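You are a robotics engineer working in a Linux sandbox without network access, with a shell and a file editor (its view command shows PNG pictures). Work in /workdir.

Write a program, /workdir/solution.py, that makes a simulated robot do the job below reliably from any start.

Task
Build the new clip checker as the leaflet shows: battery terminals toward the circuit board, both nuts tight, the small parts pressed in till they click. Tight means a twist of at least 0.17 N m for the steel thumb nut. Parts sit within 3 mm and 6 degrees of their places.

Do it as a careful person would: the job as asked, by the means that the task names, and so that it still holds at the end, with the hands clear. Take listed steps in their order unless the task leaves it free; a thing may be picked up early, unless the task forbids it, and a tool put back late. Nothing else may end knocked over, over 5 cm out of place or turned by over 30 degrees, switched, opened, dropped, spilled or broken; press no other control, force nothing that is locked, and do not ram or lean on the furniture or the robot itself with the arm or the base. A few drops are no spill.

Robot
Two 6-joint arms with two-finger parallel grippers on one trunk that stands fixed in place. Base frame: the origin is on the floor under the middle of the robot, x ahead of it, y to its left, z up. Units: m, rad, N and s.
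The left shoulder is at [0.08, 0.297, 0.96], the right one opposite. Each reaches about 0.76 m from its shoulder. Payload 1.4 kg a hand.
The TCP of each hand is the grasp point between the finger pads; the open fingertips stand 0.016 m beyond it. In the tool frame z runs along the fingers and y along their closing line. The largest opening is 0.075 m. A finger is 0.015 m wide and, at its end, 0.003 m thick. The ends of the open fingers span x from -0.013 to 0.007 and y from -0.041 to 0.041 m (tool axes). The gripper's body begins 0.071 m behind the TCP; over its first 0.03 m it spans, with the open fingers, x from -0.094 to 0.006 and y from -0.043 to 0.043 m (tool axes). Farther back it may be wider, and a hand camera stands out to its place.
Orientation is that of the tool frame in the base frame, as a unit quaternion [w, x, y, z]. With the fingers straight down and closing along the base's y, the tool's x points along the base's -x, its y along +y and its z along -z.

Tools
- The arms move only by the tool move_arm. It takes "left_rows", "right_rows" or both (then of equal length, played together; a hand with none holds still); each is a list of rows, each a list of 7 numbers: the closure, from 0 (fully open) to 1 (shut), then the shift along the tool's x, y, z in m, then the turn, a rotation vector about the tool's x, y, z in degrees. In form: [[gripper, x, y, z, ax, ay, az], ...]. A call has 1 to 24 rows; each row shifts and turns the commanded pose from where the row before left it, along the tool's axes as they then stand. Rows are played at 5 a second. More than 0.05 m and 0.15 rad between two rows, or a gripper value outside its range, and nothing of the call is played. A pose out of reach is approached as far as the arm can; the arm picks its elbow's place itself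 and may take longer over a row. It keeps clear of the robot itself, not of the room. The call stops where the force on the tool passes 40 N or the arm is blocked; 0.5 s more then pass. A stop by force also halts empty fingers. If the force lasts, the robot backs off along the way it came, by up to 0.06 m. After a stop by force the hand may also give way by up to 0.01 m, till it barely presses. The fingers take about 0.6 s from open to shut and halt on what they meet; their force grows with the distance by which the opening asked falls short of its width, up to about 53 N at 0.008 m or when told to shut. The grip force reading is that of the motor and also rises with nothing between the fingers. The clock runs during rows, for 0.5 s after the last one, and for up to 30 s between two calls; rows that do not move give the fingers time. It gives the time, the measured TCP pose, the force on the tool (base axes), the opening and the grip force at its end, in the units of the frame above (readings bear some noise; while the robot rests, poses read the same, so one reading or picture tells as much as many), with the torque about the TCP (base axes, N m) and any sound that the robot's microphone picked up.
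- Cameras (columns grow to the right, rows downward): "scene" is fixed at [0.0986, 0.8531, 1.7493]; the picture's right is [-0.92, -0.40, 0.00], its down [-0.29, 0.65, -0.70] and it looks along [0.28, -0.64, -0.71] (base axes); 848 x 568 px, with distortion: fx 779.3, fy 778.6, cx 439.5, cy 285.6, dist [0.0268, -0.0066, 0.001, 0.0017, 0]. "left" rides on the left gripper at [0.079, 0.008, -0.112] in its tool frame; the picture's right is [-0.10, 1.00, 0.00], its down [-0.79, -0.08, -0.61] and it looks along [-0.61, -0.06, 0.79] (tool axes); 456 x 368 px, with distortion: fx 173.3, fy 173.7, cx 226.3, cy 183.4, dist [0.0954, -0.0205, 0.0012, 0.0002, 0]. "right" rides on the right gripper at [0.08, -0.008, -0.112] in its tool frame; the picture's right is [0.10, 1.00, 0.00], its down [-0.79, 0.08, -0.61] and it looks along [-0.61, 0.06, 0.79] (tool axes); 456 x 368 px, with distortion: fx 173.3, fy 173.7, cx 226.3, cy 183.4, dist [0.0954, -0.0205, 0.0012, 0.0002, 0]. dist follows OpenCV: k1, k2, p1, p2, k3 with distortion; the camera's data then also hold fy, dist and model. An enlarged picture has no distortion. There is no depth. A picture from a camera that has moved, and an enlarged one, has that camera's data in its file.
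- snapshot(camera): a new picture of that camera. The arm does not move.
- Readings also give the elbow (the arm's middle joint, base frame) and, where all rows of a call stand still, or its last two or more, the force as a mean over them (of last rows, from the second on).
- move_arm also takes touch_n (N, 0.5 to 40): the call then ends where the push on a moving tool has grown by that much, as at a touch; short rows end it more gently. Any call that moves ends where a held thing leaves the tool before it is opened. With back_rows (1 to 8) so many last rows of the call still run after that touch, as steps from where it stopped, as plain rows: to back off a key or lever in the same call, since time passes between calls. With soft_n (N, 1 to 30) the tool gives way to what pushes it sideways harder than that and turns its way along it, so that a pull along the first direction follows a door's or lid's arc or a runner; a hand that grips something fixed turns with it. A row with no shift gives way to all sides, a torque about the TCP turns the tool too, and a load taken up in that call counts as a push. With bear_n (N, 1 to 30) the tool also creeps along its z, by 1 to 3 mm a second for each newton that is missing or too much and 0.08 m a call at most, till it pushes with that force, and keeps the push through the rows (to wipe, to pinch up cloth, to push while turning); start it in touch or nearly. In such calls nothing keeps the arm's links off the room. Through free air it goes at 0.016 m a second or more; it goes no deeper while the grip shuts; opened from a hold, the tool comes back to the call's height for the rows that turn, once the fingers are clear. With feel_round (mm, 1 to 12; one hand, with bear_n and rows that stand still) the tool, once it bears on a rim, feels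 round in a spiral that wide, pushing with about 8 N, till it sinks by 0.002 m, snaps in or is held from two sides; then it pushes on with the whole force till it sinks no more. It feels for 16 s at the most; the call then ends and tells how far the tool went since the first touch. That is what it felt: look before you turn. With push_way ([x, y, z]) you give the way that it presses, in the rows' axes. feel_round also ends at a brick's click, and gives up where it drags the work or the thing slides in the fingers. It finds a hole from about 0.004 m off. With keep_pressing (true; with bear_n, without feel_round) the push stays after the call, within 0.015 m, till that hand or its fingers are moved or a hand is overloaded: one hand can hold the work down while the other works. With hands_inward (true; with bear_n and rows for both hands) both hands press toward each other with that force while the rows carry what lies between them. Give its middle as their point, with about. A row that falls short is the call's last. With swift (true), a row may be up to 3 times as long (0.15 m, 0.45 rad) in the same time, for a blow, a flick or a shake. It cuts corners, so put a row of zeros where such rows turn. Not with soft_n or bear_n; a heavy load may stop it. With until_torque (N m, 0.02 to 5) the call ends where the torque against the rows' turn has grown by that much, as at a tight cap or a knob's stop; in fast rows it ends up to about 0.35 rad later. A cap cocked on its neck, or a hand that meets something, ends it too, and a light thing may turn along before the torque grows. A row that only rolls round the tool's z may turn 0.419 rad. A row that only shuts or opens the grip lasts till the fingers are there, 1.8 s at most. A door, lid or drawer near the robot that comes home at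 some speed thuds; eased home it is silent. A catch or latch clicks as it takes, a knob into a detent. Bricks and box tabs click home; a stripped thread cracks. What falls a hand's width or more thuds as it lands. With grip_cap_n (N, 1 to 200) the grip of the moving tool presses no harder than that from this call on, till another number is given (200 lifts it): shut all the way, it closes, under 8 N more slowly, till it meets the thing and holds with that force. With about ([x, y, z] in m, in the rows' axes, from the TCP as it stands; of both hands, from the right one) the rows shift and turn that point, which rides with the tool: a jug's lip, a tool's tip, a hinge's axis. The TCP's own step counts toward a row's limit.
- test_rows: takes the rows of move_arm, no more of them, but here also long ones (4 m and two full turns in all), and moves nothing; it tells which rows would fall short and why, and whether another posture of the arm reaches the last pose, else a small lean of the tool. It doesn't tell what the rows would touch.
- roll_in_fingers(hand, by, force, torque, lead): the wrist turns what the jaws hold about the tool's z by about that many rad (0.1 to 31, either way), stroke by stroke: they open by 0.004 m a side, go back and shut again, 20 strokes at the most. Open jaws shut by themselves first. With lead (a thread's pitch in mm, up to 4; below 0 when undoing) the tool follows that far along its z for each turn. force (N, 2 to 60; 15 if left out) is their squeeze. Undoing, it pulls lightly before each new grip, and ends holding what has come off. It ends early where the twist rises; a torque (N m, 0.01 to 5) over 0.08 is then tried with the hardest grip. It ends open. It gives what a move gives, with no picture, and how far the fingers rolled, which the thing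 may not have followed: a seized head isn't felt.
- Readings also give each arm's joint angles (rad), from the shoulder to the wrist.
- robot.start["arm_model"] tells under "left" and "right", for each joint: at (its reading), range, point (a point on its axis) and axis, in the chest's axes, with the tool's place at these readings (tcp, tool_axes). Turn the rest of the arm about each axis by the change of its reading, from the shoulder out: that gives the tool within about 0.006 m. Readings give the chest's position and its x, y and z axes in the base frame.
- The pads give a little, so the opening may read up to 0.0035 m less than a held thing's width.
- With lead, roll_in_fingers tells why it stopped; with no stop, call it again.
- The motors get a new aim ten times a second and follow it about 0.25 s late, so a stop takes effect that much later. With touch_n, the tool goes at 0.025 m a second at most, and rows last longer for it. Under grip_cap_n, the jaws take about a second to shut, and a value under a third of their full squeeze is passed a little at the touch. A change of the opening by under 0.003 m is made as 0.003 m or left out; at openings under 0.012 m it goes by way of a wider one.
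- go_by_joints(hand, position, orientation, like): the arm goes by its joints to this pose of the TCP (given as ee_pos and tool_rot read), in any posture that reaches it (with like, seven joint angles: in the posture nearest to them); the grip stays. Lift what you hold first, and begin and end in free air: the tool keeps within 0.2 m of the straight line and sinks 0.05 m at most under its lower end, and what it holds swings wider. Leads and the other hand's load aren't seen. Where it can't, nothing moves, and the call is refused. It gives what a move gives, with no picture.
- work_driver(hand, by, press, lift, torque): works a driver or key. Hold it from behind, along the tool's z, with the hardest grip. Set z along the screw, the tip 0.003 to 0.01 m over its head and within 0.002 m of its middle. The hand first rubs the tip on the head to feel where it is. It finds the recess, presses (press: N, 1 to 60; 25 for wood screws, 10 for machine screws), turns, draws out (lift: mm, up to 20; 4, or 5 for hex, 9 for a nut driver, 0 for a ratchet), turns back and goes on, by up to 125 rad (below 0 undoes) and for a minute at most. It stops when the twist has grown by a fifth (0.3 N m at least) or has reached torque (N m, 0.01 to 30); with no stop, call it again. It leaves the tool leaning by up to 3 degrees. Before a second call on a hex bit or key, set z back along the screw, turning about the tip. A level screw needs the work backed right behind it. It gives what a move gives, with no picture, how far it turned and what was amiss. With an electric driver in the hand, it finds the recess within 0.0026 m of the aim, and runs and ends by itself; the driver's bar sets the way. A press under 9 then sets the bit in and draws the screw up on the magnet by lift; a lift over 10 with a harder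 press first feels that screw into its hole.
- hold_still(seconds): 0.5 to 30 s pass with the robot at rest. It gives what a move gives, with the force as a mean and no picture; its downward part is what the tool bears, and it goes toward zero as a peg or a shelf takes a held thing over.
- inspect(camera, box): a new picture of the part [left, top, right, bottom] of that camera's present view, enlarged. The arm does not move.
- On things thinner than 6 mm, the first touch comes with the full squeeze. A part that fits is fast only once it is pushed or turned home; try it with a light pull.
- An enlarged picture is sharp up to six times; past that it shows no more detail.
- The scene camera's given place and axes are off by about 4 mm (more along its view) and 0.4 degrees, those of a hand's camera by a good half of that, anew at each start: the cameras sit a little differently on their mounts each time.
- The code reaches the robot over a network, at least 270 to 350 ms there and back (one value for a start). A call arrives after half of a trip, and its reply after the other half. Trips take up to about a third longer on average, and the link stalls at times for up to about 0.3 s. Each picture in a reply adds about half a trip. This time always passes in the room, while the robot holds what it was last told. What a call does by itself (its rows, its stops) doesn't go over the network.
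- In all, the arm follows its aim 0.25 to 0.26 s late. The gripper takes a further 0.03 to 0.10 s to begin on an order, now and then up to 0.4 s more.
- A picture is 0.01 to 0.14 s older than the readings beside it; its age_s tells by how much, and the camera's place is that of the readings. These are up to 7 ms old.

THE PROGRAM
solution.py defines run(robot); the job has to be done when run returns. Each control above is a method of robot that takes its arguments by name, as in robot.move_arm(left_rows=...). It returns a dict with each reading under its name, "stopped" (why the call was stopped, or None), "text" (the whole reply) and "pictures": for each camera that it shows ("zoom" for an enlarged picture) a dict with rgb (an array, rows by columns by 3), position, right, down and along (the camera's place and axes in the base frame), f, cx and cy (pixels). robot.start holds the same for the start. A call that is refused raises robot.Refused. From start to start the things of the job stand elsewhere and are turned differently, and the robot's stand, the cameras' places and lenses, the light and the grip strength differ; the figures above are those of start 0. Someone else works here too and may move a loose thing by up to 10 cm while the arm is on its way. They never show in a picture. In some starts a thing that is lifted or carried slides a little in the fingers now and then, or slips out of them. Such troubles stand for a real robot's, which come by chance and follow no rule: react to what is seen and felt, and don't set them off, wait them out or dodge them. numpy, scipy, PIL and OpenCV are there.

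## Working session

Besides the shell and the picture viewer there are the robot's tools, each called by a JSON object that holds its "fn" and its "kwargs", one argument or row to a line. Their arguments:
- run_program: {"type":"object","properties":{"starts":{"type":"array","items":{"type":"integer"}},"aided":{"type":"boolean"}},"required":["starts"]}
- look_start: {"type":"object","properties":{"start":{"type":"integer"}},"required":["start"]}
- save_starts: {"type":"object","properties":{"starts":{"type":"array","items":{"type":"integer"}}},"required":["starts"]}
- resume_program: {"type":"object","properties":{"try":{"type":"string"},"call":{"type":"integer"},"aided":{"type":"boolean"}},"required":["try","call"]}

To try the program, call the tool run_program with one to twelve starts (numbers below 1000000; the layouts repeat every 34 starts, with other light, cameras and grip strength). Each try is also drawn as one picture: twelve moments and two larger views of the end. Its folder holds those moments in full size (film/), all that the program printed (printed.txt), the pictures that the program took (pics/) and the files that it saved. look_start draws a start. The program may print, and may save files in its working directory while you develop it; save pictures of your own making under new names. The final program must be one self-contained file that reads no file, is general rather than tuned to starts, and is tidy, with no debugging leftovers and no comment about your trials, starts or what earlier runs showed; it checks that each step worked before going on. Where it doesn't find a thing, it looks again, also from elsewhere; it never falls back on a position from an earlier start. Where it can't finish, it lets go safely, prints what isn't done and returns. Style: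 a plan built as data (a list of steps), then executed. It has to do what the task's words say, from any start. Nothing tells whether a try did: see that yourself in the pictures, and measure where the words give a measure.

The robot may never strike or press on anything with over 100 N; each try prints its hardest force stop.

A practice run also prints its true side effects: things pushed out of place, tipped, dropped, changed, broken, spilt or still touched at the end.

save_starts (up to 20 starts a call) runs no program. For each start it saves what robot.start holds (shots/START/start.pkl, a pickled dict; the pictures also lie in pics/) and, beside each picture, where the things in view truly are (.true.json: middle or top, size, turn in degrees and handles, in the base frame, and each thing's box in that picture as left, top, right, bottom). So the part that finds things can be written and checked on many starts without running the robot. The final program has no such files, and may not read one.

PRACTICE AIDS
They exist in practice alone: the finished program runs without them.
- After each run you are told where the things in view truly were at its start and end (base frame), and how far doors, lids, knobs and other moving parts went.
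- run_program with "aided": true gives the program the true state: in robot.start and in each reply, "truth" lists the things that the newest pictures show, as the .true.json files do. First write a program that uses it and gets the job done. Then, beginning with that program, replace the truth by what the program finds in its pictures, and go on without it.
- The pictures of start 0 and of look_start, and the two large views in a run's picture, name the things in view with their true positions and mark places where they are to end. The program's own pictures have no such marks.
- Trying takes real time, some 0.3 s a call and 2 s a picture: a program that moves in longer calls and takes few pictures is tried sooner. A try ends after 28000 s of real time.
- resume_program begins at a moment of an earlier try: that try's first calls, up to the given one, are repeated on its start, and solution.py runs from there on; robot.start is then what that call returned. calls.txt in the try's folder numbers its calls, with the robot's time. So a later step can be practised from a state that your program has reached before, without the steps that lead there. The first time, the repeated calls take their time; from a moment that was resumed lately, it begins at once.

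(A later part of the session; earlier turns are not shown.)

```bash
cd /workdir/dev/src; cat d_* e_* f_*
```

```text
# ---------------------------------------------------------------- The arms

LOW = np.array([-2.583, -1.535, 0.26, -1.535, 0.035, -2.059])
HIGH = np.array([3.019, 2.059, 3.054, 1.535, 3.106, 2.059])
UPPER_ARM, FOREARM, FOREARM_RISE = 0.264, np.hypot(0.245, 0.06), np.arctan2(0.06, 0.245)
WRIST_DROP, WRIST_TO_TCP = 0.074, np.array([0.044, 0.0, 0.1663])
DOWN = np.diag([-1.0, 1.0, -1.0])
STIFFNESS = np.array([80.0, 80, 80, 10, 10, 10])
DRAG = np.array([3, 6, 5, 4, 5, 4]) * 1e-3
MOST_LAG, REACH_RESERVE = 0.155, 7 * MM
WRIST_MOTORS = np.r_[grid([-35, 0, 45, 88], [-33, 0, 33], [-40, 25]), grid([-38, 38], [-40, 40], [50, 105])] * MM

# Deviations of an arm's faults: joint zeros, sag and play of the joints, its foot's place, and its hand's seat.
FAULTS = np.r_[[0.035] * 6, 1e-5, 0.02, 0.02, 0.12, 0.1, 1e-5, [0.001] * 6, [0.008] * 3, [0.002] * 3, [0.005] * 3]


def links(side, q):
    """The poses of the wrist (before its last two joints) and of the tool; side is 1 for the left arm, else -1."""
    heading = rot(2, -side * q[..., 0])
    upper, fore = q[..., 1], q[..., 1] + q[..., 2] - np.pi / 2 - FOREARM_RISE
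    pitch = q[..., 1] + q[..., 2] + q[..., 3] - np.pi
    out = 0.02 + UPPER_ARM * np.sin(upper) + FOREARM * np.cos(fore) - WRIST_DROP * np.sin(pitch)
    rise = UPPER_ARM * np.cos(upper) - FOREARM * np.sin(fore) - WRIST_DROP * np.cos(pitch)
    centre = heading[..., 0] * out[..., None] + UP * rise[..., None] + (0.06, 0.3 * side, 0.96)
    wrist = heading @ rot(1, pitch)
    tool = wrist @ rot(0, side * (q[..., 4] - np.pi / 2)) @ rot(2, side * q[..., 5]) @ DOWN
    return pose(wrist, centre), pose(tool, centre + tool @ WRIST_TO_TCP)


def forward(side, q):
    return links(side, q)[1]


def inverse(side, T, farther=0.0):
    """The joint angles for a pose of the tool, or for one that lies farther out from the shoulder."""
    centre = T[..., :3, 3] - T[..., :3, :3] @ WRIST_TO_TCP - (0.06, 0.3 * side, 0.96)
    heading = np.arctan2(centre[..., 1], centre[..., 0])
    M = rot(2, -heading) @ T[..., :3, :3] @ DOWN
    pitch, roll = np.arctan2(M[..., 0, 2], M[..., 2, 2]), np.arctan2(M[..., 1, 0], M[..., 1, 1])
    lean = -np.arcsin(np.clip(M[..., 1, 2], -1, 1))
    out = np.hypot(centre[..., 0], centre[..., 1]) + farther - 0.02 + WRIST_DROP * np.sin(pitch)
    rise = centre[..., 2] + WRIST_DROP * np.cos(pitch)
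    bend = np.arccos(np.clip((out ** 2 + rise ** 2 - UPPER_ARM ** 2 - FOREARM ** 2) / (2 * UPPER_ARM * FOREARM), -1, 1))
    shoulder = np.arctan2(out, rise) - np.arctan2(FOREARM * np.sin(bend), UPPER_ARM + FOREARM * np.cos(bend))
    elbow = bend + FOREARM_RISE
    return np.stack([-side * heading, shoulder, elbow, pitch + np.pi - shoulder - elbow, np.pi / 2 + side * lean,
                     side * roll], -1)


def leeway(q):
    """How far the joints are from their nearest limit."""
    return np.minimum(q - LOW, HIGH - q).min(-1)


def point_rates(side, q, point):
    """How fast a point of the tool moves with each joint: one row a joint."""
    places = forward(side, q[..., None, :] + 1e-5 * np.eye(7, 6, -1)) @ np.r_[point, 1]
    return (places[..., 1:, :3] - places[..., :1, :3]) / 1e-5


def eased(path):
    """A path from its first point on, sped up and slowed down so gently that the soft arm does not swing."""
    weights = np.convolve(np.ones(3) / 3, np.ones(4) / 4)
    padded = np.pad(path, ((4, 6), (0, 0)), 'edge')
    return np.transpose([np.convolve(column, weights, 'valid') for column in padded.T])


def camera_pose(shot):
    axes = Rotation.from_matrix(np.c_[shot['right'], shot['down'], shot['along']]).as_matrix()
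    return pose(axes, shot['position'])


class Arm:
    """One arm with its camera. It turns readings into true poses, and true poses into rows."""

    def __init__(self, robot, name):
        self.robot, self.name, self.side = robot, name, 1 if name == 'left' else -1
        self.read(robot.start)
        self.lens = robot.start['pictures'][name]
        self.eye = inv(forward(self.side, self.joints)) @ camera_pose(self.lens)
        self.faults = np.zeros(len(FAULTS))
        self.ordered, self.in_step = self.joints, False
        self.closure, self.squeeze = 0.0, 200
        self.sounds, self.stops, self.white = [], 0, np.full(3, 128.0)

    def read(self, reply):
        """Takes the joints from a reply, and sharpens their rounded readings by the finer one of the tool's place."""
        q = np.delete(reply[self.name + '_joint angles'], 2)
        rates, miss = point_rates(self.side, q, (0, 0, 0)), reply[self.name + '_ee_pos'] - forward(self.side, q)[:3, 3]
        self.joints = q + rates @ np.linalg.solve(rates.T @ rates + 0.08 * np.eye(3), miss)
        self.opening = reply[self.name + '_gripper_width']
        self.force = np.array(reply.get(self.name + '_mean force', reply[self.name + '_force']))
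        self.moment = np.array(reply[self.name + '_moment'])

    def bent(self, q, lag, faults):
        """What the true joint angles have beyond the readings q, while the motors pull ahead by lag."""
        levers = point_rates(self.side, q, (-0.044, 0, -0.12))[..., 2]
        return faults[:6] - faults[6:12] * levers + faults[12:18] * np.tanh(lag / 0.002)

    def true_pose(self, q, lag=0.0, faults=None):
        faults = self.faults if faults is None else faults
        chain = forward(self.side, q + self.bent(q, lag, faults))
        return shift(*faults[18:21]) @ chain @ nudge(np.eye(4), faults[21:])

    def joints_for(self, T, rounds=2):
        """The readings at which the tool truly stands at T."""
        q = true = inverse(self.side, shift(*-self.faults[18:21]) @ T @ inv(nudge(np.eye(4), self.faults[21:])))
        for _ in range(rounds):
            q = true - self.bent(q, 0.0, self.faults)
        return q

    def rough_joints(self, T):
        return inverse(self.side, shift(*-self.faults[18:21]) @ T) - self.faults[:6]

    def leeway(self, T):
        """How far the joints stay from their limits at T, both as they are read and as they may truly be."""
        read = self.rough_joints(T)
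        true = inverse(self.side, T, REACH_RESERVE)
        return np.minimum(np.minimum(leeway(read), read[..., 2] - 0.37), leeway(true) + 0.04 * (true[..., 2] > LOW[2]))

    def lifted(self, tools, lift):
        """Joint angles for poses raised by lift; the tool leans outward where it would else be out of reach."""
        tools = shift(z=lift) @ tools
        for _ in range(20):
            q = inverse(self.side, tools, REACH_RESERVE + 3 * MM)
            short = (q[:, 2] < 0.45) | (q[:, 3] > HIGH[3] - 0.02)
            axis = rot(2, -self.side * q[:, 0])[..., 1]
            tools = nudge(tools, np.c_[0 * axis, -1.5 * DEG * axis] * short[:, None])
        return np.clip(self.joints_for(tools), LOW + 0.01, HIGH - 0.01)

    @property
    def pose(self):
        return self.true_pose(self.joints, self.ordered - self.joints)

    @property
    def holding(self):
        return self.closure == 1 and self.opening > 5 * MM

    @property
    def snapped(self):
        """Whether a part was heard to snap in, and not to pop out again."""
        return [sound for sound in self.sounds if sound in ('snap', 'pop')][-1:] == ['snap']

    def call(self, control, **arguments):
        try:
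            return getattr(self.robot, control)(**arguments)
        except self.robot.Refused as refusal:
            raise Trouble(f'{control} was refused: {refusal}') from refusal

    def jump(self, q):
        """Goes to joint angles through free air, which also tells for sure what the arm was last ordered."""
        T = forward(self.side, q)
        x, y, z, w = Rotation.from_matrix(T[:3, :3]).as_quat().tolist()
        reply = self.call('go_by_joints', hand=self.name, position=T[:3, 3].tolist(), orientation=[w, x, y, z],
                          like=np.insert(q, 2, 0).tolist())
        self.read(reply)
        self.ordered, self.in_step = (self.joints, False) if reply['stopped'] else (q, True)

    def play(self, path, closure=None, **options):
        """Orders the joints along a path, one row or more for each of its points."""
        self.closure = self.closure if closure is None else closure
        points = [self.ordered]
        for q in np.clip(path, LOW - 0.02, HIGH + 0.02):
            for count in itertools.count(1):
                between = np.linspace(points[-1], q, count + 1)
                tools = forward(self.side, between)
                steps = norm(offset(tools[:-1], tools[1:]).reshape(-1, 2, 3), axis=2)
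                if (steps <= (0.047, 0.142)).all():
                    break
            points += list(between[1:])
        tools = forward(self.side, np.array(points))
        steps = inv(tools[:-1]) @ tools[1:]
        rows = np.c_[np.full(len(steps), self.closure), steps[:, :3, 3], turn_of(steps) / DEG]
        for first in range(0, len(rows), 24):
            reply = self.call('move_arm', **{self.name + '_rows': rows[first:first + 24].tolist()},
                              grip_cap_n=self.squeeze, **options)
            self.read(reply)
            self.sounds += re.findall(r'\w+', ' '.join(re.findall('heard:(.*)', reply['text'])))
            self.ordered = points[min(first + 24, len(rows))]
            trace_call(self, reply)  # dev
            gave_way = (self.ordered - self.joints)[1] > 0.9 * MOST_LAG and self.force[2] < 12
            self.stops = self.stops + 1 if reply['stopped'] else 0
            if reply['stopped'] or gave_way:
                self.ordered, self.in_step = self.joints, False
                if self.stops > 6:
                    raise Hopeless(f'the {self.name} arm is stuck')
                raise Trouble(f'the {self.name} arm was stopped: {reply["stopped"] or "it gave way"}')

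    def sweep(self, way):
        """Follows a way of joint angles at an even pace, in eased stretches."""
        tools = forward(self.side, way)
        steps = np.c_[norm(offset(tools[:-1], tools[1:]).reshape(-1, 2, 3), axis=2), abs(np.diff(way[:, 1:3], axis=0))]
        effort = np.r_[0, np.cumsum((steps / (0.045, 0.135, 0.05, 0.07)).max(1))]
        stops = np.linspace(0, effort[-1], int(effort[-1]) + 2)
        path = np.transpose([np.interp(stops, effort, column) for column in way.T])
        for first in range(0, len(path) - 1, 18):
            self.play(eased(np.r_[[self.ordered], path[first + 1:first + 19]]))

    def twist(self, path, torque):
        """Follows a path of joint angles till the torque against it has grown by so much. Tells whether it has."""
        try:
            self.play(eased(np.r_[[self.ordered], path]), until_torque=torque)
        except Trouble as stop:
            if 'torque grew' not in str(stop):
                raise
            return True
        return False

    def open_to(self, opening):
        closure = float(np.clip(1 - opening / WIDEST, 0, 1))
        if abs(closure - self.closure) > 0.01:
            self.play([self.ordered] * 2, closure)

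    def shut(self, squeeze):
        self.squeeze = squeeze
        self.play([self.ordered] * 5, 1.0)

    def glide(self, T, pace=8 * MM):
        """Moves the tool to T along a straight line, by so much a row."""
        now = self.pose
        way = offset(now, T)
        count = int(max(norm(way[:3]) / pace, norm(way[3:]) / (8 * pace))) + 1
        path = self.joints_for(nudge(now, np.linspace(0, 1, count + 1)[:, None] * way))
        path += self.joints - path[0]
        lag = DRAG * np.clip(np.diff(path, axis=0) * count / 0.004, -1, 1)
        self.play(eased(np.r_[[self.ordered], path[1:] + lag]))

    def correct(self, T, onward):
        """Orders half of the way that the tool still lacks to T, and all of the way from there to onward."""
        here, there, after = self.joints_for(np.array([self.pose, T, onward]))
        self.play([self.ordered + (there - here) / 2 + after - there])

    def miss(self, T, point):
        """Where a point of the tool is, from where the pose T would put it."""
        return (self.pose - T)[:3] @ np.r_[point, 1]

    def settle(self, T, within, point=FINGERTIP * UP, tries=6):
        """Corrects what friction leaves over, till a point of the tool is where T puts it."""
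        for _ in range(tries):
            if norm(self.miss(T, point) * (1, 1, 0.5)) > within:
                self.correct(T, T)

    def lower(self, T, beyond, point):
        """Lowers the tool in small steps till it meets something, or is beyond T by so much. Gives its height over T."""
        height = self.miss(T, point)[2]
        for _ in range(40):
            self.correct(shift(z=height) @ T, shift(z=height - 1.5 * MM) @ T)
            before, height = height, self.miss(T, point)[2]
            lag = (forward(self.side, self.joints) - forward(self.side, self.ordered))[2] @ np.r_[point, 1]
            trace('    lower', self.miss(T, point) * 1e3, 'lag', lag * 1e3, 'F', self.force)  # dev
            if height < -beyond or (lag > 7 * MM and before - height < 0.7 * MM):
                break
        return height

    def bear(self, force, T, point):
        """Pushes straight down with a point of the tool, which stays in line with the pose T.

        More force than the shoulder holds for long is given for a moment only.
        """
        here, there = self.joints_for(np.array([self.pose, shift(z=self.miss(T, point)[2]) @ T]))
        rest, give = self.joints + there - here, -point_rates(self.side, self.joints, point)[:, 2] / STIFFNESS
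        lasting = min(force, MOST_LAG / give[1])
        path = np.linspace(self.ordered, rest + lasting * give, 4)[1:]
        self.play(np.r_[path, [rest + force * give] * 2, path[-1:], path[-1:]] if force > lasting else path)

    def picture(self, point, radius):
        """An enlarged picture of what lies within radius of a point."""
        local = move(inv(self.pose @ self.eye), point)
        ray = local[:2] / local[2]
        spread = 1 + ray @ ray * (self.lens['dist'][0] + ray @ ray * self.lens['dist'][1])
        size = np.array(self.lens['rgb'].shape[1::-1])
        half = size * np.clip(self.lens['f'] * radius * norm(local) / local[2] ** 2 / size[1], 1 / 12, 1 / 2)
        middle = np.clip((self.lens['cx'], self.lens['cy']) + self.lens['f'] * ray * spread, half, size - half)
        box = np.r_[middle - half, middle + half].round().astype(int).tolist()
        shot = self.call('inspect', camera=self.name, box=box)['pictures']['zoom']
        picture = Picture(shot['rgb'], shot['f'], (shot['cx'], shot['cy']), self.pose @ self.eye, self.white)
        trace_picture(self, picture)  # dev
        return picture

    def find_fingers(self):
        """Corrects the camera's mount by where it sees the open fingers."""
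        picture = self.picture(self.pose[:3, 3], 0.05)
        shape, spread = fingers(self.opening), deviation(2.5, 0.2)
        fit = polish(shape, refine(shape, self.pose, [picture], spread), [picture], spread, spread / 2, 6, self.pose)
        trace_fit('fingers', shape, fit, [picture])  # dev
        if fit.share > 0.25:
< truncated lines 287-316 >
...The fingers take it by a box of the size grip about grip_at (mm), and stay above floor (mm) if it has one.
    """
    shape: Shape
    tint: tuple
    symmetry: list
    rests: list
    grip: tuple
    grip_at: tuple = (0, 0, 0)
    floor: float = None
    squeeze: float = 30

    @property
    def round(self):
        return len(self.symmetry) >= len(SPINS)

    def tint_miss(self, tint):
        """How far a tint is from this kind's, which glare may pale."""
        return norm(tint - np.linspace(0.45, 1.05, 13)[:, None] * self.tint, axis=1).min()

    @cached_property
    def look_alikes(self):
        """The turns about the part's middle that change how it lies, but hardly its outline."""
        size, middle = self.shape.high - self.shape.low, shift(*(self.shape.high + self.shape.low) / 2)
        turns = Rotation.create_group('O').as_matrix().round()
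        turns = sorted((R for R in turns if abs(abs(R) @ size - size).max() < 3.5 * MM), key=lambda R: -np.trace(R))
        return middle @ pose(self.distinct(turns)) @ inv(middle)

    def distinct(self, turns):
        """Those of the turns that the part's symmetry does not make the same as an earlier one."""
        found = {}
        for R in turns:
            alike = (R @ np.array(self.symmetry))[:, :, 2 * self.round:].round(3)
            found.setdefault(min(tuple(S.ravel()) for S in alike), R)
        return np.array(list(found.values()))

    def resembles(self, other):
        return self.tint == other.tint and abs(self.shape.radius - other.shape.radius) < 5 * MM

    def nearest(self, T, wanted):
        """Of the poses that look like T, the one that is turned least from wanted."""
        alike = T @ pose(self.symmetry)
        T = alike[np.argmax(np.sum(alike[:, :3, :3] * wanted[:3, :3], (1, 2)))]
        return nudge(pose(wanted[:3, :3], T[:3, 3]), np.r_[0, 0, 0, swing(wanted[:3, 2], T[:3, 2])]) if self.round else T

    @lru_cache(None)
    def orientations(self, step, tilts=()):
        """All distinct ways to lie on a face or tilted from it by one of the tilts, step degrees apart."""
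        leans = [np.eye(3)] + [rot(axis, sign * tilt * DEG) for tilt in tilts
                               for axis, sign in ([(1, 1), (1, -1)] if self.round else grid([0, 1], [1, -1]))]
        return self.distinct(rot(2, yaw * DEG) @ lean @ rest
                             for lean, rest, yaw in itertools.product(leans, self.rests, np.arange(0, 360, step)))

    def levelled(self, T, within):
        """The pose turned to lie flat on a face, if it is within so many degrees of that."""
        ups = np.array([rest[2] @ alike for rest in self.rests for alike in self.symmetry])
        up = ups[np.argmax(ups @ T[2, :3])]
        if self.round and abs(up[2]) < 0.5:
            up = unit(T[2, :3] * (1, 1, 0))
        turn = swing(T[:3, :3] @ up, UP)
        return nudge(T, np.r_[0, 0, 0, turn]) if norm(turn) < within * DEG else None

    def resting(self, R, place, level):
        """Poses with these orientations over a place, with their lowest point on a level."""
        return pose(R, np.r_[place[:2], level] - UP * (R[..., 2, :] @ self.shape.points.T).min(-1)[..., None])


def both_ways(symmetry):
    return symmetry + [R @ rot(0, np.pi) for R in symmetry]


GREY = (0.03, 0.0)
KINDS = {
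    'panel': Kind(PANEL, GREY, [UPRIGHT], [UPRIGHT], (37.8, 35.7, 11), (-25, 18, 9), floor=5, squeeze=45),
    'circuit board': Kind(BOARD, (-0.5, -0.42), [UPRIGHT], [UPRIGHT], (14.8, 21.8, 16.6), (-13.6, 0, 10.3), floor=7.4),
    'battery': Kind(BATTERY, GREY, both_ways([UPRIGHT]), [UPRIGHT, ON_SIDE], (46, 26, 17), (-1.5, 0, 0)),
    'ballast': Kind(BALLAST, GREY, both_ways(HALF_TURN), [UPRIGHT, ON_SIDE], (50, 30, 16), squeeze=45),
    'nest': Kind(NEST, (-0.29, 0.23), HALF_TURN, ANY_FACE, (30, 28, 22.6), squeeze=45),
    'nut': Kind(NUT, GREY, SPINS, [UPRIGHT, ON_END, UPSIDE_DOWN], (24.4, 24.4, 9), (0, 0, 2)),
    'rocker': Kind(ROCKER, GREY, HALF_TURN, ANY_FACE, (22, 15, 15), (0, 0, -1.5), squeeze=45),
    'relay': Kind(RELAY, (0.62, -0.88), HALF_TURN, ANY_FACE, (15, 19, 18), squeeze=45),
    'key top': Kind(KEY, (-0.46, 0.56), both_ways(SPINS), [UPRIGHT, ON_END], (18, 18, 15), squeeze=45),
    'buzzer': Kind(BUZZER, GREY, SPINS, [UPRIGHT, ON_END, UPSIDE_DOWN], (16, 16, 15), (0, 0, 0.5), squeeze=45),
    **{colour + ' lens': Kind(LENS, tint, SPINS, [UPRIGHT, ON_END, UPSIDE_DOWN], (14, 14, 13), (0, 0, -1.6), squeeze=45)
       for colour, tint in (('red', (1.2, -0.13)), ('green', (-0.96, -0.63)), ('orange', (0.37, -1.2)))},
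}


@dataclass(eq=False)
class Part:
    """A loose part: its pose if that is known, where it was last seen, and the grips that failed on it."""
    name: str
    pose: np.ndarray = None
    last: np.ndarray = None
    failed: list = field(default_factory=list)

    def lose(self):
        self.pose, self.last = None, self.last if self.pose is None else self.pose[:3, 3]

    @property
    def kind(self):
        return KINDS[self.name]


def slabs(sizes):
    """Boxes that stand on the table, each from its length, width, top, x and y."""
    return Shape(*[boxed(length, width, [(0, -10), (0, top), (None, top)], x, y) for length, width, top, x, y in sizes])


# Heights of the table and of the mat that carries the case; what stands round the case, in its frame.
TABLE, MAT = 0.740, 0.7497
MAT_SIZE, MAT_MIDDLE = np.array([510, 310]), np.array([0, -45])
WORK_AREA = np.array([[-310, -250], [305, 188]]) * MM
CORNER_BLOCKS = slabs([(36, 13, 13, 75 * i, 66.5 * j) for i, j in grid([-1, 1], [-1, 1])]
                      + [(13, 36, 13, 86.5 * i, 55 * j) for i, j in grid([-1, 1], [-1, 1])])
MAT_SLAB = slabs([(*MAT_SIZE, 0, *MAT_MIDDLE)])
SURROUNDINGS = slabs([(220, 220, 30, -388, -48), (170, 190, 90, -390, -48), (220, 210, 32, 386, -55)]
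                     + [(620, 300, 25 * k, 40, 325 + 10 * k) for k in range(1, 14)])
SHELF_FRONT, SHELF_TOP, TALLEST_PART = 0.166, 0.862, 0.021


class Relief:
    """The height of everything on the bench, a cell to a millimetre.

    Its layers are exact, grown a little (near), grown more (wide), and high enough for a part anywhere (safe).
    """
    CORNER, CELLS = np.array([-0.2, -0.8]), np.array([1300, 1600])

    def __init__(self, things, surroundings=(), clearing=None):
        """clearing is a point round which the surroundings are known to leave the table bare."""
        self.exact = np.full(self.CELLS, TABLE, np.float32)
        self.draw(surroundings)
        if clearing is not None:
            cv2.circle(self.exact, self.cells(clearing)[::-1].tolist(), 32, TABLE, -1)
        self.draw(things)
        self.exact[:int((SHELF_FRONT - self.CORNER[0]) / MM)] = SHELF_TOP
        for shoulder in self.cells(np.array([(0.06, 0.3), (0.06, -0.3)])):
            cv2.circle(self.exact, shoulder[::-1].tolist(), 65, 1.0, -1)
        self.near, self.wide = (cv2.dilate(self.exact, cv2.getStructuringElement(cv2.MORPH_ELLIPSE, (n, n)))
                                for n in (5, 13))
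        self.safe = np.maximum(self.wide, MAT + TALLEST_PART)

    def draw(self, things):
        tops = [quad for shape, T in things for quad in move(T, shape.quads)[shape.normals @ T[2, :3] > 0.05]]
        for quad in sorted(tops, key=lambda quad: quad[:, 2].max()):
            cv2.fillConvexPoly(self.exact, self.cells(quad)[:, ::-1].astype(np.int32), float(quad[:, 2].max()))

    def cells(self, points):
        return np.clip(((points[..., :2] - self.CORNER) / MM + 0.5).astype(int), 0, self.CELLS - 1)

    def height(self, layer, points):
        cells = self.cells(points)
        return layer[cells[..., 0], cells[..., 1]]

    def gap(self, layer, T, points):
        """How far points, carried by each pose, stay above a layer."""
        points = move(T, points)
        return (points[..., 2] - self.height(layer, points)).min(-1)

    def room(self, arm, tools, opening, layer):
        """The gap under the fingers' ends, by the given layer, and under the rest of the hand, for each pose."""
        ends, rest = hand_points(round(opening / MM))
        wrists = links(arm.side, inverse(arm.side, tools))[0]
        return self.gap(layer, tools, ends), np.minimum(self.gap(self.wide, tools, rest),
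                                                        self.gap(self.wide, wrists, WRIST_MOTORS))


class Bench:
    """What is known of the things on the table: the loose parts, and the case with all that is built into it."""

    def __init__(self, parts):
        self.parts, self.case = parts, None
        self.assembly, self.seats = CASE, {'case': np.eye(4)}

    def build_in(self, part, seat):
        """Notes that a part now sits at this pose in the case's frame."""
        self.parts.remove(part)
        self.seats[part.name] = seat
        self.assembly = Shape(*self.assembly.lofts, *[move(seat, rings) for rings in part.kind.shape.lofts])

    def things(self, without=None):
        loose = [(part.kind.shape, part.pose) for part in self.parts if part.pose is not None and part is not without]
        return [(self.assembly, self.case)] + loose

    def relief(self, without=None, clearing=None):
        if without is not None and without.pose is not None:
            clearing = without.pose[:3, 3]
        return Relief(self.things(without) + [(CORNER_BLOCKS, self.case), (MAT_SLAB, self.case)],
                      [(SURROUNDINGS, self.case)], clearing)

    def over_case(self, point):
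        return bool((abs(move(inv(self.case), point)[:2]) < CASE.high[:2]).all())

    def mat_depth(self, point):
        """How far a point lies inside the mat's rim; below zero outside it."""
        return (MAT_SIZE * MM / 2 - abs(move(inv(self.case), point)[..., :2] - MAT_MIDDLE * MM)).min(-1)

# ---------------------------------------------------------------- Moving about and taking pictures

def leaning(heading, pitch, sideways=0.0):
    """The tool's axes with its back toward heading and its fingers leaning that way by pitch (degrees)."""
    return rot(2, heading * DEG) @ rot(1, -pitch * DEG) @ rot(0, sideways * DEG) @ DOWN


VIEW_GRID = grid(np.arange(0, 360, 15), np.arange(-40, 46, 12), [-24, -12, 0, 12, 24])
VIEW_AXES = leaning(*VIEW_GRID.T)


class Mover:
    """Moves one arm at a time over the bench, while the other one waits at the side."""

    def __init__(self, robot, bench):
        self.robot, self.bench = robot, bench
        self.arms = [Arm(robot, name) for name in ('left', 'right')]
        self.active = None

    @staticmethod
    def waiting_joints(arm):
        return inverse(arm.side, pose(leaning(50 * arm.side, 0), (0.22, 0.55 * arm.side, 1.0)))

    def activate(self, arm):
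        """Makes this arm, or none, the only one over the bench."""
        if self.active not in (None, arm):
            self.travel(self.active, self.waiting_joints(self.active))
        self.active = arm

    def travel(self, arm, goal, load=None, margin=12 * MM):
        """Goes to the joint angles goal, over whatever is in the way. load is a part and its pose in the tool."""
        self.activate(arm)
        relief = self.bench.relief(load and load[0])
        if not arm.in_step:
            arm.sweep(np.r_[[arm.joints], arm.lifted(arm.pose[None], 0.03)])
            arm.jump(arm.joints)

        def room(tools):
            gaps = [*relief.room(arm, tools, max(arm.opening, 0), relief.safe)]
            return np.min(gaps + ([relief.gap(relief.safe, tools @ load[1], load[0].kind.shape.bulk)] if load else []), 0)

        along = np.linspace(0, 1, int(abs(goal - arm.joints) @ (0.5, 0.4, 0.4, 0.25, 0.2, 0.12) / (7 * MM)) + 3)
        line = arm.joints + along[:, None] * (goal - arm.joints)
        tools = arm.true_pose(line)
        lack, way = margin - room(tools), line
        for extra in np.arange(0, 0.1, 0.015) if lack.max() > 0 else ():
            first = max(lack[0], 0) + np.arange(0, 0.25, 0.005)
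            last = np.maximum(((lack[1:] - first[:, None] * (1 - along[1:])) / along[1:]).max(1), 0)
            k = np.argmin(first + last)
            way = arm.lifted(tools, first[k] + (last[k] - first[k]) * along + extra)
            if room(arm.true_pose(way)).min() > 0.6 * margin:
                break
        else:
            if lack.max() > 0:
                raise Trouble(f'no free way for the {arm.name} arm')
        for stretch in (np.array([line[0], way[0]]), way, np.array([way[-1], goal])):
            if np.ptp(stretch, axis=0).max() > 0.003:
                arm.sweep(stretch)

    def viewpoints(self, arm, relief, point, distance, toward, aims):
        """Joint angles that show a point from a direction near toward, and their costs; the best come first."""
        rays = np.c_[-np.sin(np.array(aims) * DEG), np.zeros(len(aims)), np.cos(np.array(aims) * DEG)]
        axes = np.repeat(VIEW_AXES, len(aims), 0)
        back = -np.einsum('nij,nj->ni', axes, np.tile(rays, (len(VIEW_AXES), 1)))
        tools = pose(axes, point + distance * back - axes @ arm.eye[:3, 3])
        q = arm.rough_joints(tools)
        cost = (np.arccos(np.clip(back @ toward, -1, 1)) / (12 * DEG)) ** 2 + 0.5 * abs(q - arm.joints).sum(1)
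        cost += 2 * (1 + axes[:, 2, 2]) + 4 * np.maximum(0.8 - q[:, 2], 0)
        order = np.nonzero(arm.leeway(tools) > 0.06)[0]
        order = order[np.argsort(cost[order])][:400]
        order = order[np.min(relief.room(arm, tools[order], WIDEST, relief.safe), 0) > 13 * MM]
        sight = point + np.arange(0.015, distance, 0.004)[:, None] * back[order, None]
        for layer, fine in ((relief.wide, 10), (relief.exact, 30)):
            cost[order] += fine * (sight[..., 2] < relief.height(layer, sight)).any(1)
        order = order[np.argsort(cost[order])]
        return arm.joints_for(tools[order]), cost[order]

    def view(self, point, radius, distance, toward=UP, part=None):
        """Takes a picture of a point, or of the part there, from the best place that an arm can reach."""
        relief, options = self.bench.relief(part, point), []
        for arm, farther in itertools.product(self.arms, (0, 0.04, 0.1)):
            q, cost = self.viewpoints(arm, relief, point, distance + farther, toward, (6, 13, 20))
            if len(q):
                options.append((cost[0] + 50 * farther + (arm is not self.active) - 8 * point[1] * arm.side, arm, q[0]))
        if not options:
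            raise Trouble('no arm can look there')
        _, arm, q = min(options, key=lambda option: option[0])
        self.travel(arm, q)
        arm.open_to(WIDEST)
        return self.picture(arm, point, radius, self.bench.things(part))

    @staticmethod
    def picture(arm, point, radius, screens):
        """A picture that knows what the fingers and the screens, each a shape and its pose, hide in it."""
        picture = arm.picture(point, radius)
        near = [(shape, T) for shape, T in screens if norm(T[:3, 3] - point) < 0.06 + shape.radius + radius]
        picture.hide_behind(near + [(fingers(arm.opening), arm.pose)])
        return picture
```

```bash
cd /workdir/dev/src; tail -n 20 d_*; head -n 16 e_*; cat g_*
```

```text
        fit = polish(shape, refine(shape, self.pose, [picture], spread), [picture], spread, spread / 2, 6, self.pose)
        trace_fit('fingers', shape, fit, [picture])  # dev
        if fit.share > 0.25:
            self.eye = inv(fit.pose) @ picture.camera

    def calibrate(self, sightings, case, anchored):
        """Fits the faults to sightings of the case (joints, lag, its pose in the camera). Gives the case's pose."""
        q, lag, seen = (np.array(column) for column in zip(*sightings))
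        loose = deviation((50, 50, 0), (0, 0, 6)) * (not anchored)

        def misses(x):
            faults = x[6:] * FAULTS
            found = self.true_pose(q, lag, faults) @ self.eye @ seen
            miss = offset(found, nudge(case, x[:6] * loose)) / deviation(0.5, 0.15)
            return np.r_[(miss / (1 + (miss / 3) ** 2) ** 0.25).ravel(), x]

        x = least_squares(misses, np.r_[np.zeros(6), self.faults / FAULTS], max_nfev=40).x
        self.faults = x[6:] * FAULTS
        self.residual = misses(x)[:6 * len(q)].reshape(-1, 6) * deviation(0.5, 0.15)  # dev
        return nudge(case, x[:6] * loose)
# ---------------------------------------------------------------- The parts and the bench

HALF_TURN = [np.eye(3), rot(2, np.pi)]
SPINS = list(rot(2, np.arange(24) * 15 * DEG))
UPRIGHT, ON_END, ON_SIDE, UPSIDE_DOWN = np.eye(3), rot(1, np.pi / 2), rot(0, np.pi / 2), rot(1, np.pi)
ANY_FACE = [UPRIGHT, ON_END, ON_SIDE, UPSIDE_DOWN]


@dataclass(eq=False)
class Kind:
    """A sort of part: its shape and tint, the turns that leave it as it was, and the faces it can rest on.

    The fingers take it by a box of the size grip about grip_at (mm), and stay above floor (mm) if it has one.
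    """
    shape: Shape
    tint: tuple
# ---------------------------------------------------------------- Finding the case and the parts

class Finder(Mover):
    """Finds out where the case and the parts truly are."""

    def find_case(self, arm):
        """Looks over the table from above till the case shows."""
        for place in [(0.46, 0.05), (0.46, -0.08), (0.46, 0.2), (0.58, 0.05), (0.35, 0.05)]:
            heading = np.arctan2(place[1] - 0.3 * arm.side, place[0]) / DEG
            axes = leaning(heading, 22)
            eye = np.r_[place, MAT] + 0.38 * (leaning(heading, 32) @ -UP)
            arm.jump(np.clip(arm.joints_for(pose(axes, eye - axes @ arm.eye[:3, 3])), LOW + 0.05, HIGH - 0.05))
            self.active = arm
            picture = arm.picture(np.r_[place, MAT], 0.17)
            guesses = [pose(rot(2, yaw * DEG), (place[0] + x, place[1] + y, MAT))
                       for x, y, yaw in grid([-0.08, 0, 0.08], [-0.08, 0, 0.08], np.arange(0, 360, 6))]
            spread = deviation(15, 5)
            fit = locate(CASE, guesses, [picture], 0.05, spread, 12)
            fit = polish(CASE, fit, [picture], spread, deviation(2, 2), 10)
            trace_fit('case', CASE, fit, [picture])  # dev
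            if fit.share > 0.36 and fit.length > 900:
                heading = fit.pose[:3, 0]
                return pose(rot(2, np.arctan2(heading[1], heading[0])), np.r_[fit.pose[:2, 3], MAT])
        raise Trouble('the case is nowhere to be seen')

    def calibration_postures(self, arm, count):
        """Postures that show the case and differ as much as they can, in the order of a short tour."""
        relief, middle = self.bench.relief(), self.bench.case[:3, 3] + 0.02 * UP
        towards = [unit(np.r_[x, y, 2.2]) for x, y in grid([-1, 0, 1], [-1, 0, 1])]
        q = np.concatenate([self.viewpoints(arm, relief, middle, distance, toward, (10, 17))[0]
                            for distance in (0.23, 0.3) for toward in towards])
        tools = arm.true_pose(q)
        q = q[(np.min(relief.room(arm, tools, WIDEST, relief.wide), 0) > 0.04) & (tools[:, 2, 3] > MAT + 0.085)
              & ((tools @ arm.eye)[:, 2, 3] > MAT + 0.18)]
        chosen = [arm.joints]
        for _ in range(count):
            chosen.append(q[np.argmax(norm((q[:, None] - chosen) * (2, 1, 1, 1, 2, 0.7), axis=2).min(1))])
        tour = [chosen.pop(0)]
        while chosen:
            tour.append(chosen.pop(np.argmin(abs(np.array(chosen) - tour[-1]).max(1))))
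        return tour[1:]

    def calibrate(self, arm, anchored):
        """Learns how an arm's readings are off, from pictures of the case in many postures."""
        bench, shots, sightings = self.bench, [], []
        for q in self.calibration_postures(arm, 11):
            self.travel(arm, q)
            if not shots:
                arm.find_fingers()
            picture = arm.picture(bench.case[:3, 3] + 0.02 * UP, 0.13 if len(sightings) < 2 else 0.105)
            picture.hide_behind([(fingers(arm.opening), arm.pose)])
            shots.append((picture, arm.joints, arm.ordered - arm.joints, arm.opening))
            turns = [-4, -2, 0, 2, 4] if len(sightings) < 2 else [-1.5, 0, 1.5]
            guesses = [nudge(bench.case, np.r_[0, 0, 0, turn * DEG]) for turn in grid(turns, turns, turns)]
            spread = deviation(15, 5)
            fit = locate(CASE, guesses, [picture], 0.05, spread, 4)
            fit = polish(CASE, fit, [picture], spread, deviation(1, 1.5), 8)
            if fit.share > 0.35:
                sightings.append((*shots[-1][1:3], picture.view @ fit.pose))
                bench.case = arm.calibrate(sightings, bench.case, anchored)
        for _ in range(2):
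            sightings, tones = [], []
            for picture, q, lag, opening in shots:
                tool = arm.true_pose(q, lag)
                picture.stand(tool @ arm.eye)
                picture.hide_behind([(fingers(opening), tool)])
                fit = refine(CASE, bench.case, [picture], deviation(5, 2), reaches=(5, 3, 3))
                fit = polish(CASE, fit, [picture], deviation(5, 2), deviation(0.7, 0.5), 2)
                if fit.share > 0.35:
                    sightings.append((q, lag, picture.view @ fit.pose))
                    tones.append(picture.colour(move(fit.pose, 0.8 * CASE.points), 70))
            if len(sightings) < 7:
                raise Trouble(f'the {arm.name} camera does not show the case well')
            bench.case = arm.calibrate(sightings, bench.case, anchored)
        arm.white = np.median(tones, 0)
        trace('calibrated', arm.name, len(sightings), 'rms', arm.residual.std(0) * 1e3, 'faults', arm.faults * 1e3, 'case', bench.case[:3, 3] * 1e3, 'worst', abs(arm.residual[:, :3]).max(1) * 1e3)  # dev

    def get_bearings(self):
        for arm in self.arms:
            arm.jump(self.waiting_joints(arm))
            arm.open_to(WIDEST)
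        self.bench.case = self.find_case(self.arms[0])
        for arm in self.arms:
            self.calibrate(arm, anchored=arm is not self.arms[0])

    def survey_places(self, between=False):
        """Places whose pictures cover the work area, in the order of a tour; or places between those."""
        (u0, v0), (u1, v1) = 0.9 * WORK_AREA if between else WORK_AREA
        us, vs = np.linspace(u0, u1, 11)[1 - between::2], np.linspace(v0, v1, 9)[1 - between::2]
        places = [(u, v, 0.005) for k, u in enumerate(us) for v in vs[::(-1) ** k]]
        return move(self.bench.case, np.array(places[::-1]))

    def guesses(self, kind, spot, step, tilts):
        """Poses in which a part may lie at a spot: flat, or also tilted where the mat's rim is near."""
        depth = self.bench.mat_depth(spot) / (kind.shape.radius + 4 * MM)
        level = TABLE + (MAT - TABLE) * np.clip(0.6 + depth, 0, 1)
        return kind.resting(kind.orientations(step, tilts if abs(depth) < 1 else ()), spot, level)

    def open_spots(self, tiles, known):
        """Spots of the work area that none of the known things explains; those in a tile's middle come first."""
        relief = Relief(known)
        spots = [(norm(tile.project(spot) / tile.size - 0.5), spot) for tile in tiles for spot in tile.spots
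                 if tile.shows(spot, 3 * MM) and relief.height(relief.wide, spot) < MAT]
        spots = np.array([spot for _, spot in sorted(spots, key=lambda pair: pair[0])]).reshape(-1, 3)
        places = move(inv(self.bench.case), spots)[:, :2]
        return spots[((places > WORK_AREA[0]) & (places < WORK_AREA[1])).all(1)]

    def matches(self, name, spots, tiles):
        """Rough fits of a kind of part near those of the spots that have its colour."""
        kind, done = KINDS[name], []
        radius = kind.shape.radius
        around = np.c_[grid([-1, 0, 1], [-1, 0, 1]), np.zeros(9)]
        for spot in spots:
            if any(norm(spot - other) < np.clip(0.6 * radius, 8 * MM, 25 * MM) for other in done):
                continue
            pictures = sorted((tile for tile in tiles if tile.shows(spot, 3 * MM)),
                              key=lambda tile: abs(tile.project(spot) / tile.size - 0.5).max())[:2]
            if min(kind.tint_miss(pictures[0].tint(spot + 5 * MM * aside + 2 * MM * around)) for aside in around) > 0.16:
                continue
            done.append(spot)
            guesses = self.guesses(kind, spot, 5 if radius > 0.06 else 10 if radius > 0.025 else 15, (30,) * kind.round)
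            spread, reach = deviation((5, 5, 3), 10 if radius < 0.06 else 4), 0.25 * radius + min(0.8 * radius, 25 * MM)
            fit = locate(kind.shape, guesses, pictures, reach, spread, 3, slack=2 * MM)
            miss = min(kind.tint_miss(picture.tint(move(fit.pose, 0.7 * kind.shape.points))) for picture in pictures)
            trace_match(name, fit, miss, pictures)  # dev
            if fit.share > 0.33 and miss < 0.14:
                yield name, fit

    def leads(self, parts, tiles, duds):
        """The likeliest place for each of the parts, as names and poses; large parts are looked for first."""
        known, leads = self.bench.things() + [(CORNER_BLOCKS, self.bench.case)], []
        for least, most in ((0.06, 1), (0.04, 0.06), (0.02, 0.04), (0, 0.02)):
            names = [part.name for part in parts if least < part.kind.shape.radius <= most]
            spots = self.open_spots(tiles, known) if names else []
            found = [match for name in dict.fromkeys(names) for match in self.matches(name, spots, tiles)]
            for name, fit in sorted(found, key=lambda match: -match[1].worth * match[1].share):
                others = [(shape, T) for shape, T in known if shape is not CORNER_BLOCKS]
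                others += [(shape, T) for shape, T in duds if shape is KINDS[name].shape]
                if name in names and all(norm((fit.pose - T)[:2, 3]) > shape.high[:2].min() + 5 * MM for shape, T in others):
                    names.remove(name)
                    leads.append((name, fit.pose))
                    known.append((KINDS[name].shape, fit.pose))
                    trace('lead', name, f'{fit.share:.2f}', fit.pose[:3, 3] * 1e3)  # dev
        return leads

    def close_view(self, kind, T, pictures, border=16 * MM, part=None):
        """Adds a close picture of a part, from above or from another side than the earlier ones."""
        point, radius, toward = T[:3, 3], kind.shape.radius, UP
        if pictures:
            heading = np.arctan2(point[1] - 0.3 * self.active.side, point[0])
            sides = rot(2, heading + np.array([-2.2, 2.2, -1.2, 1.2, np.pi])) @ unit(np.array([0.7, 0, 1]))
            taken = unit(np.array([picture.camera[:3, 3] for picture in pictures]) - point)
            toward = sides[np.argmin((sides @ taken.T).max(1))]
        pictures.append(self.view(point, radius + border, 0.17 + 0.4 * radius, toward, part))

    def close_fits(self, kind, spot, pictures):
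        """Fits of the different ways in which a part may lie in close pictures, best first."""
        shape = kind.shape
        tilts = (18, 36, 54) if kind.round else (18, 36) if shape.radius < 0.03 else (18,) * (shape.radius < 0.04)
        options = dict(spread=deviation((5, 5, 3), 10 if shape.radius < 0.06 else 4), slack=1.5 * MM)
        fit = locate(shape, self.guesses(kind, spot, 4 if shape.radius > 0.04 else 10, tilts), pictures, 12 * MM,
                     keep=12, **options)
        fits = []
        for flip in kind.look_alikes[:1 if shape.radius > 0.04 else None]:
            start = refine(shape, fit.pose @ flip, pictures, slips=fit.slips, **options)
            fits.append(polish(shape, start, pictures, jolt=deviation(0.5, 0.05 / shape.radius), tries=5, **options))
        if shape is BATTERY:
            return [max(fits, key=lambda fit: sum(picture.colour(move(fit.pose, GOLD_BAND), 90) @ (1, 0, -1)
                                                  for picture in pictures))]
        return sorted(fits, key=lambda fit: -fit.worth)

    def set_down(self, kind, fit, pictures):
        """The pose of a fit, made to rest on the mat or table, and to lie flat there if it nearly does."""
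        depth = self.bench.mat_depth(fit.pose[:3, 3])
        astride = abs(depth) < kind.shape.radius + 3 * MM
        T = kind.levelled(fit.pose, (3 if astride else 8) * min(1, 0.03 / kind.shape.radius))
        if T is None:
            return kind.resting(fit.pose[:3, :3], fit.pose[:3, 3], TABLE if astride or depth < 0 else MAT)
        T = refine(kind.shape, T, pictures, deviation(3, (0.01, 0.01, 4)), slack=1.5 * MM, slips=fit.slips).pose
        return kind.resting(T[:3, :3], T[:3, 3], MAT if depth > -4 * MM else TABLE)

    def examine(self, parts, name, T):
        """Looks closely at a lead. Gives the one of the parts that lies there, with its pose set, or None."""
        pictures = []
        for _ in range(2):
            self.close_view(KINDS[name], T, pictures)
        rivals = {part.name: part for part in parts if part.kind.resembles(KINDS[name])}
        fits = {part: self.close_fits(part.kind, T[:3, 3], pictures) for part in rivals.values()}
        part = max(fits, key=lambda part: fits[part][0].share * fits[part][0].worth)
        ways = fits[part]
        while len(pictures) < 4 and (0.33 < ways[0].share < 0.47 or ways[1:] and ways[1].worth > 0.88 * ways[0].worth):
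            self.close_view(part.kind, ways[0].pose, pictures)
            ways = self.close_fits(part.kind, ways[0].pose[:3, 3], pictures)
        trace_fit(part.name, part.kind.shape, ways[0], pictures, 'lead', name, 'ways', np.array([w.worth / ways[0].worth for w in ways[1:4]]), 'rivals', {p.name: round(float(f[0].share), 2) for p, f in fits.items() if p is not part})  # dev
        if ways[0].share > 0.38:
            part.pose = self.set_down(part.kind, ways[0], pictures)
            return part

    def search(self, parts, tours):
        """Looks over the places of one tour after the other, till all of these parts are found."""
        missing, duds, tiles = list(parts), [], []
        for part in parts:
            part.lose()
        for places in tours:
            for place in places if missing else ():
                with suppress(Trouble):
                    tiles.append(self.view(place, 0.083, 0.26))
            for _ in range(3):
                leads = self.leads(missing, tiles, duds) if missing else []
                for name, T in sorted(leads, key=lambda lead: -lead[1][1, 3] * self.active.side):
                    duds.append((KINDS[name].shape, T))
                    if any(part.kind.resembles(KINDS[name]) for part in missing):
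                        with suppress(Trouble):
                            found = self.examine(missing, name, T)
                            missing = [part for part in missing if part is not found]
        trace('missing', [part.name for part in missing])  # dev

    def survey(self):
        self.search(self.bench.parts, [self.survey_places(), self.survey_places(between=True)])

    def find_again(self, part):
        """Looks for a part where it was last seen, round there, and at last for all parts everywhere."""
        if part.last is not None:
            places = self.survey_places()
            near = norm((places - part.last)[:, :2], axis=1) < 0.16
            self.search([part], [[part.last], places[near], places[~near]])
        if part.pose is None:
            self.survey()
        if part.pose is None:
            raise Hopeless(f'the {part.name} is nowhere to be seen')
```

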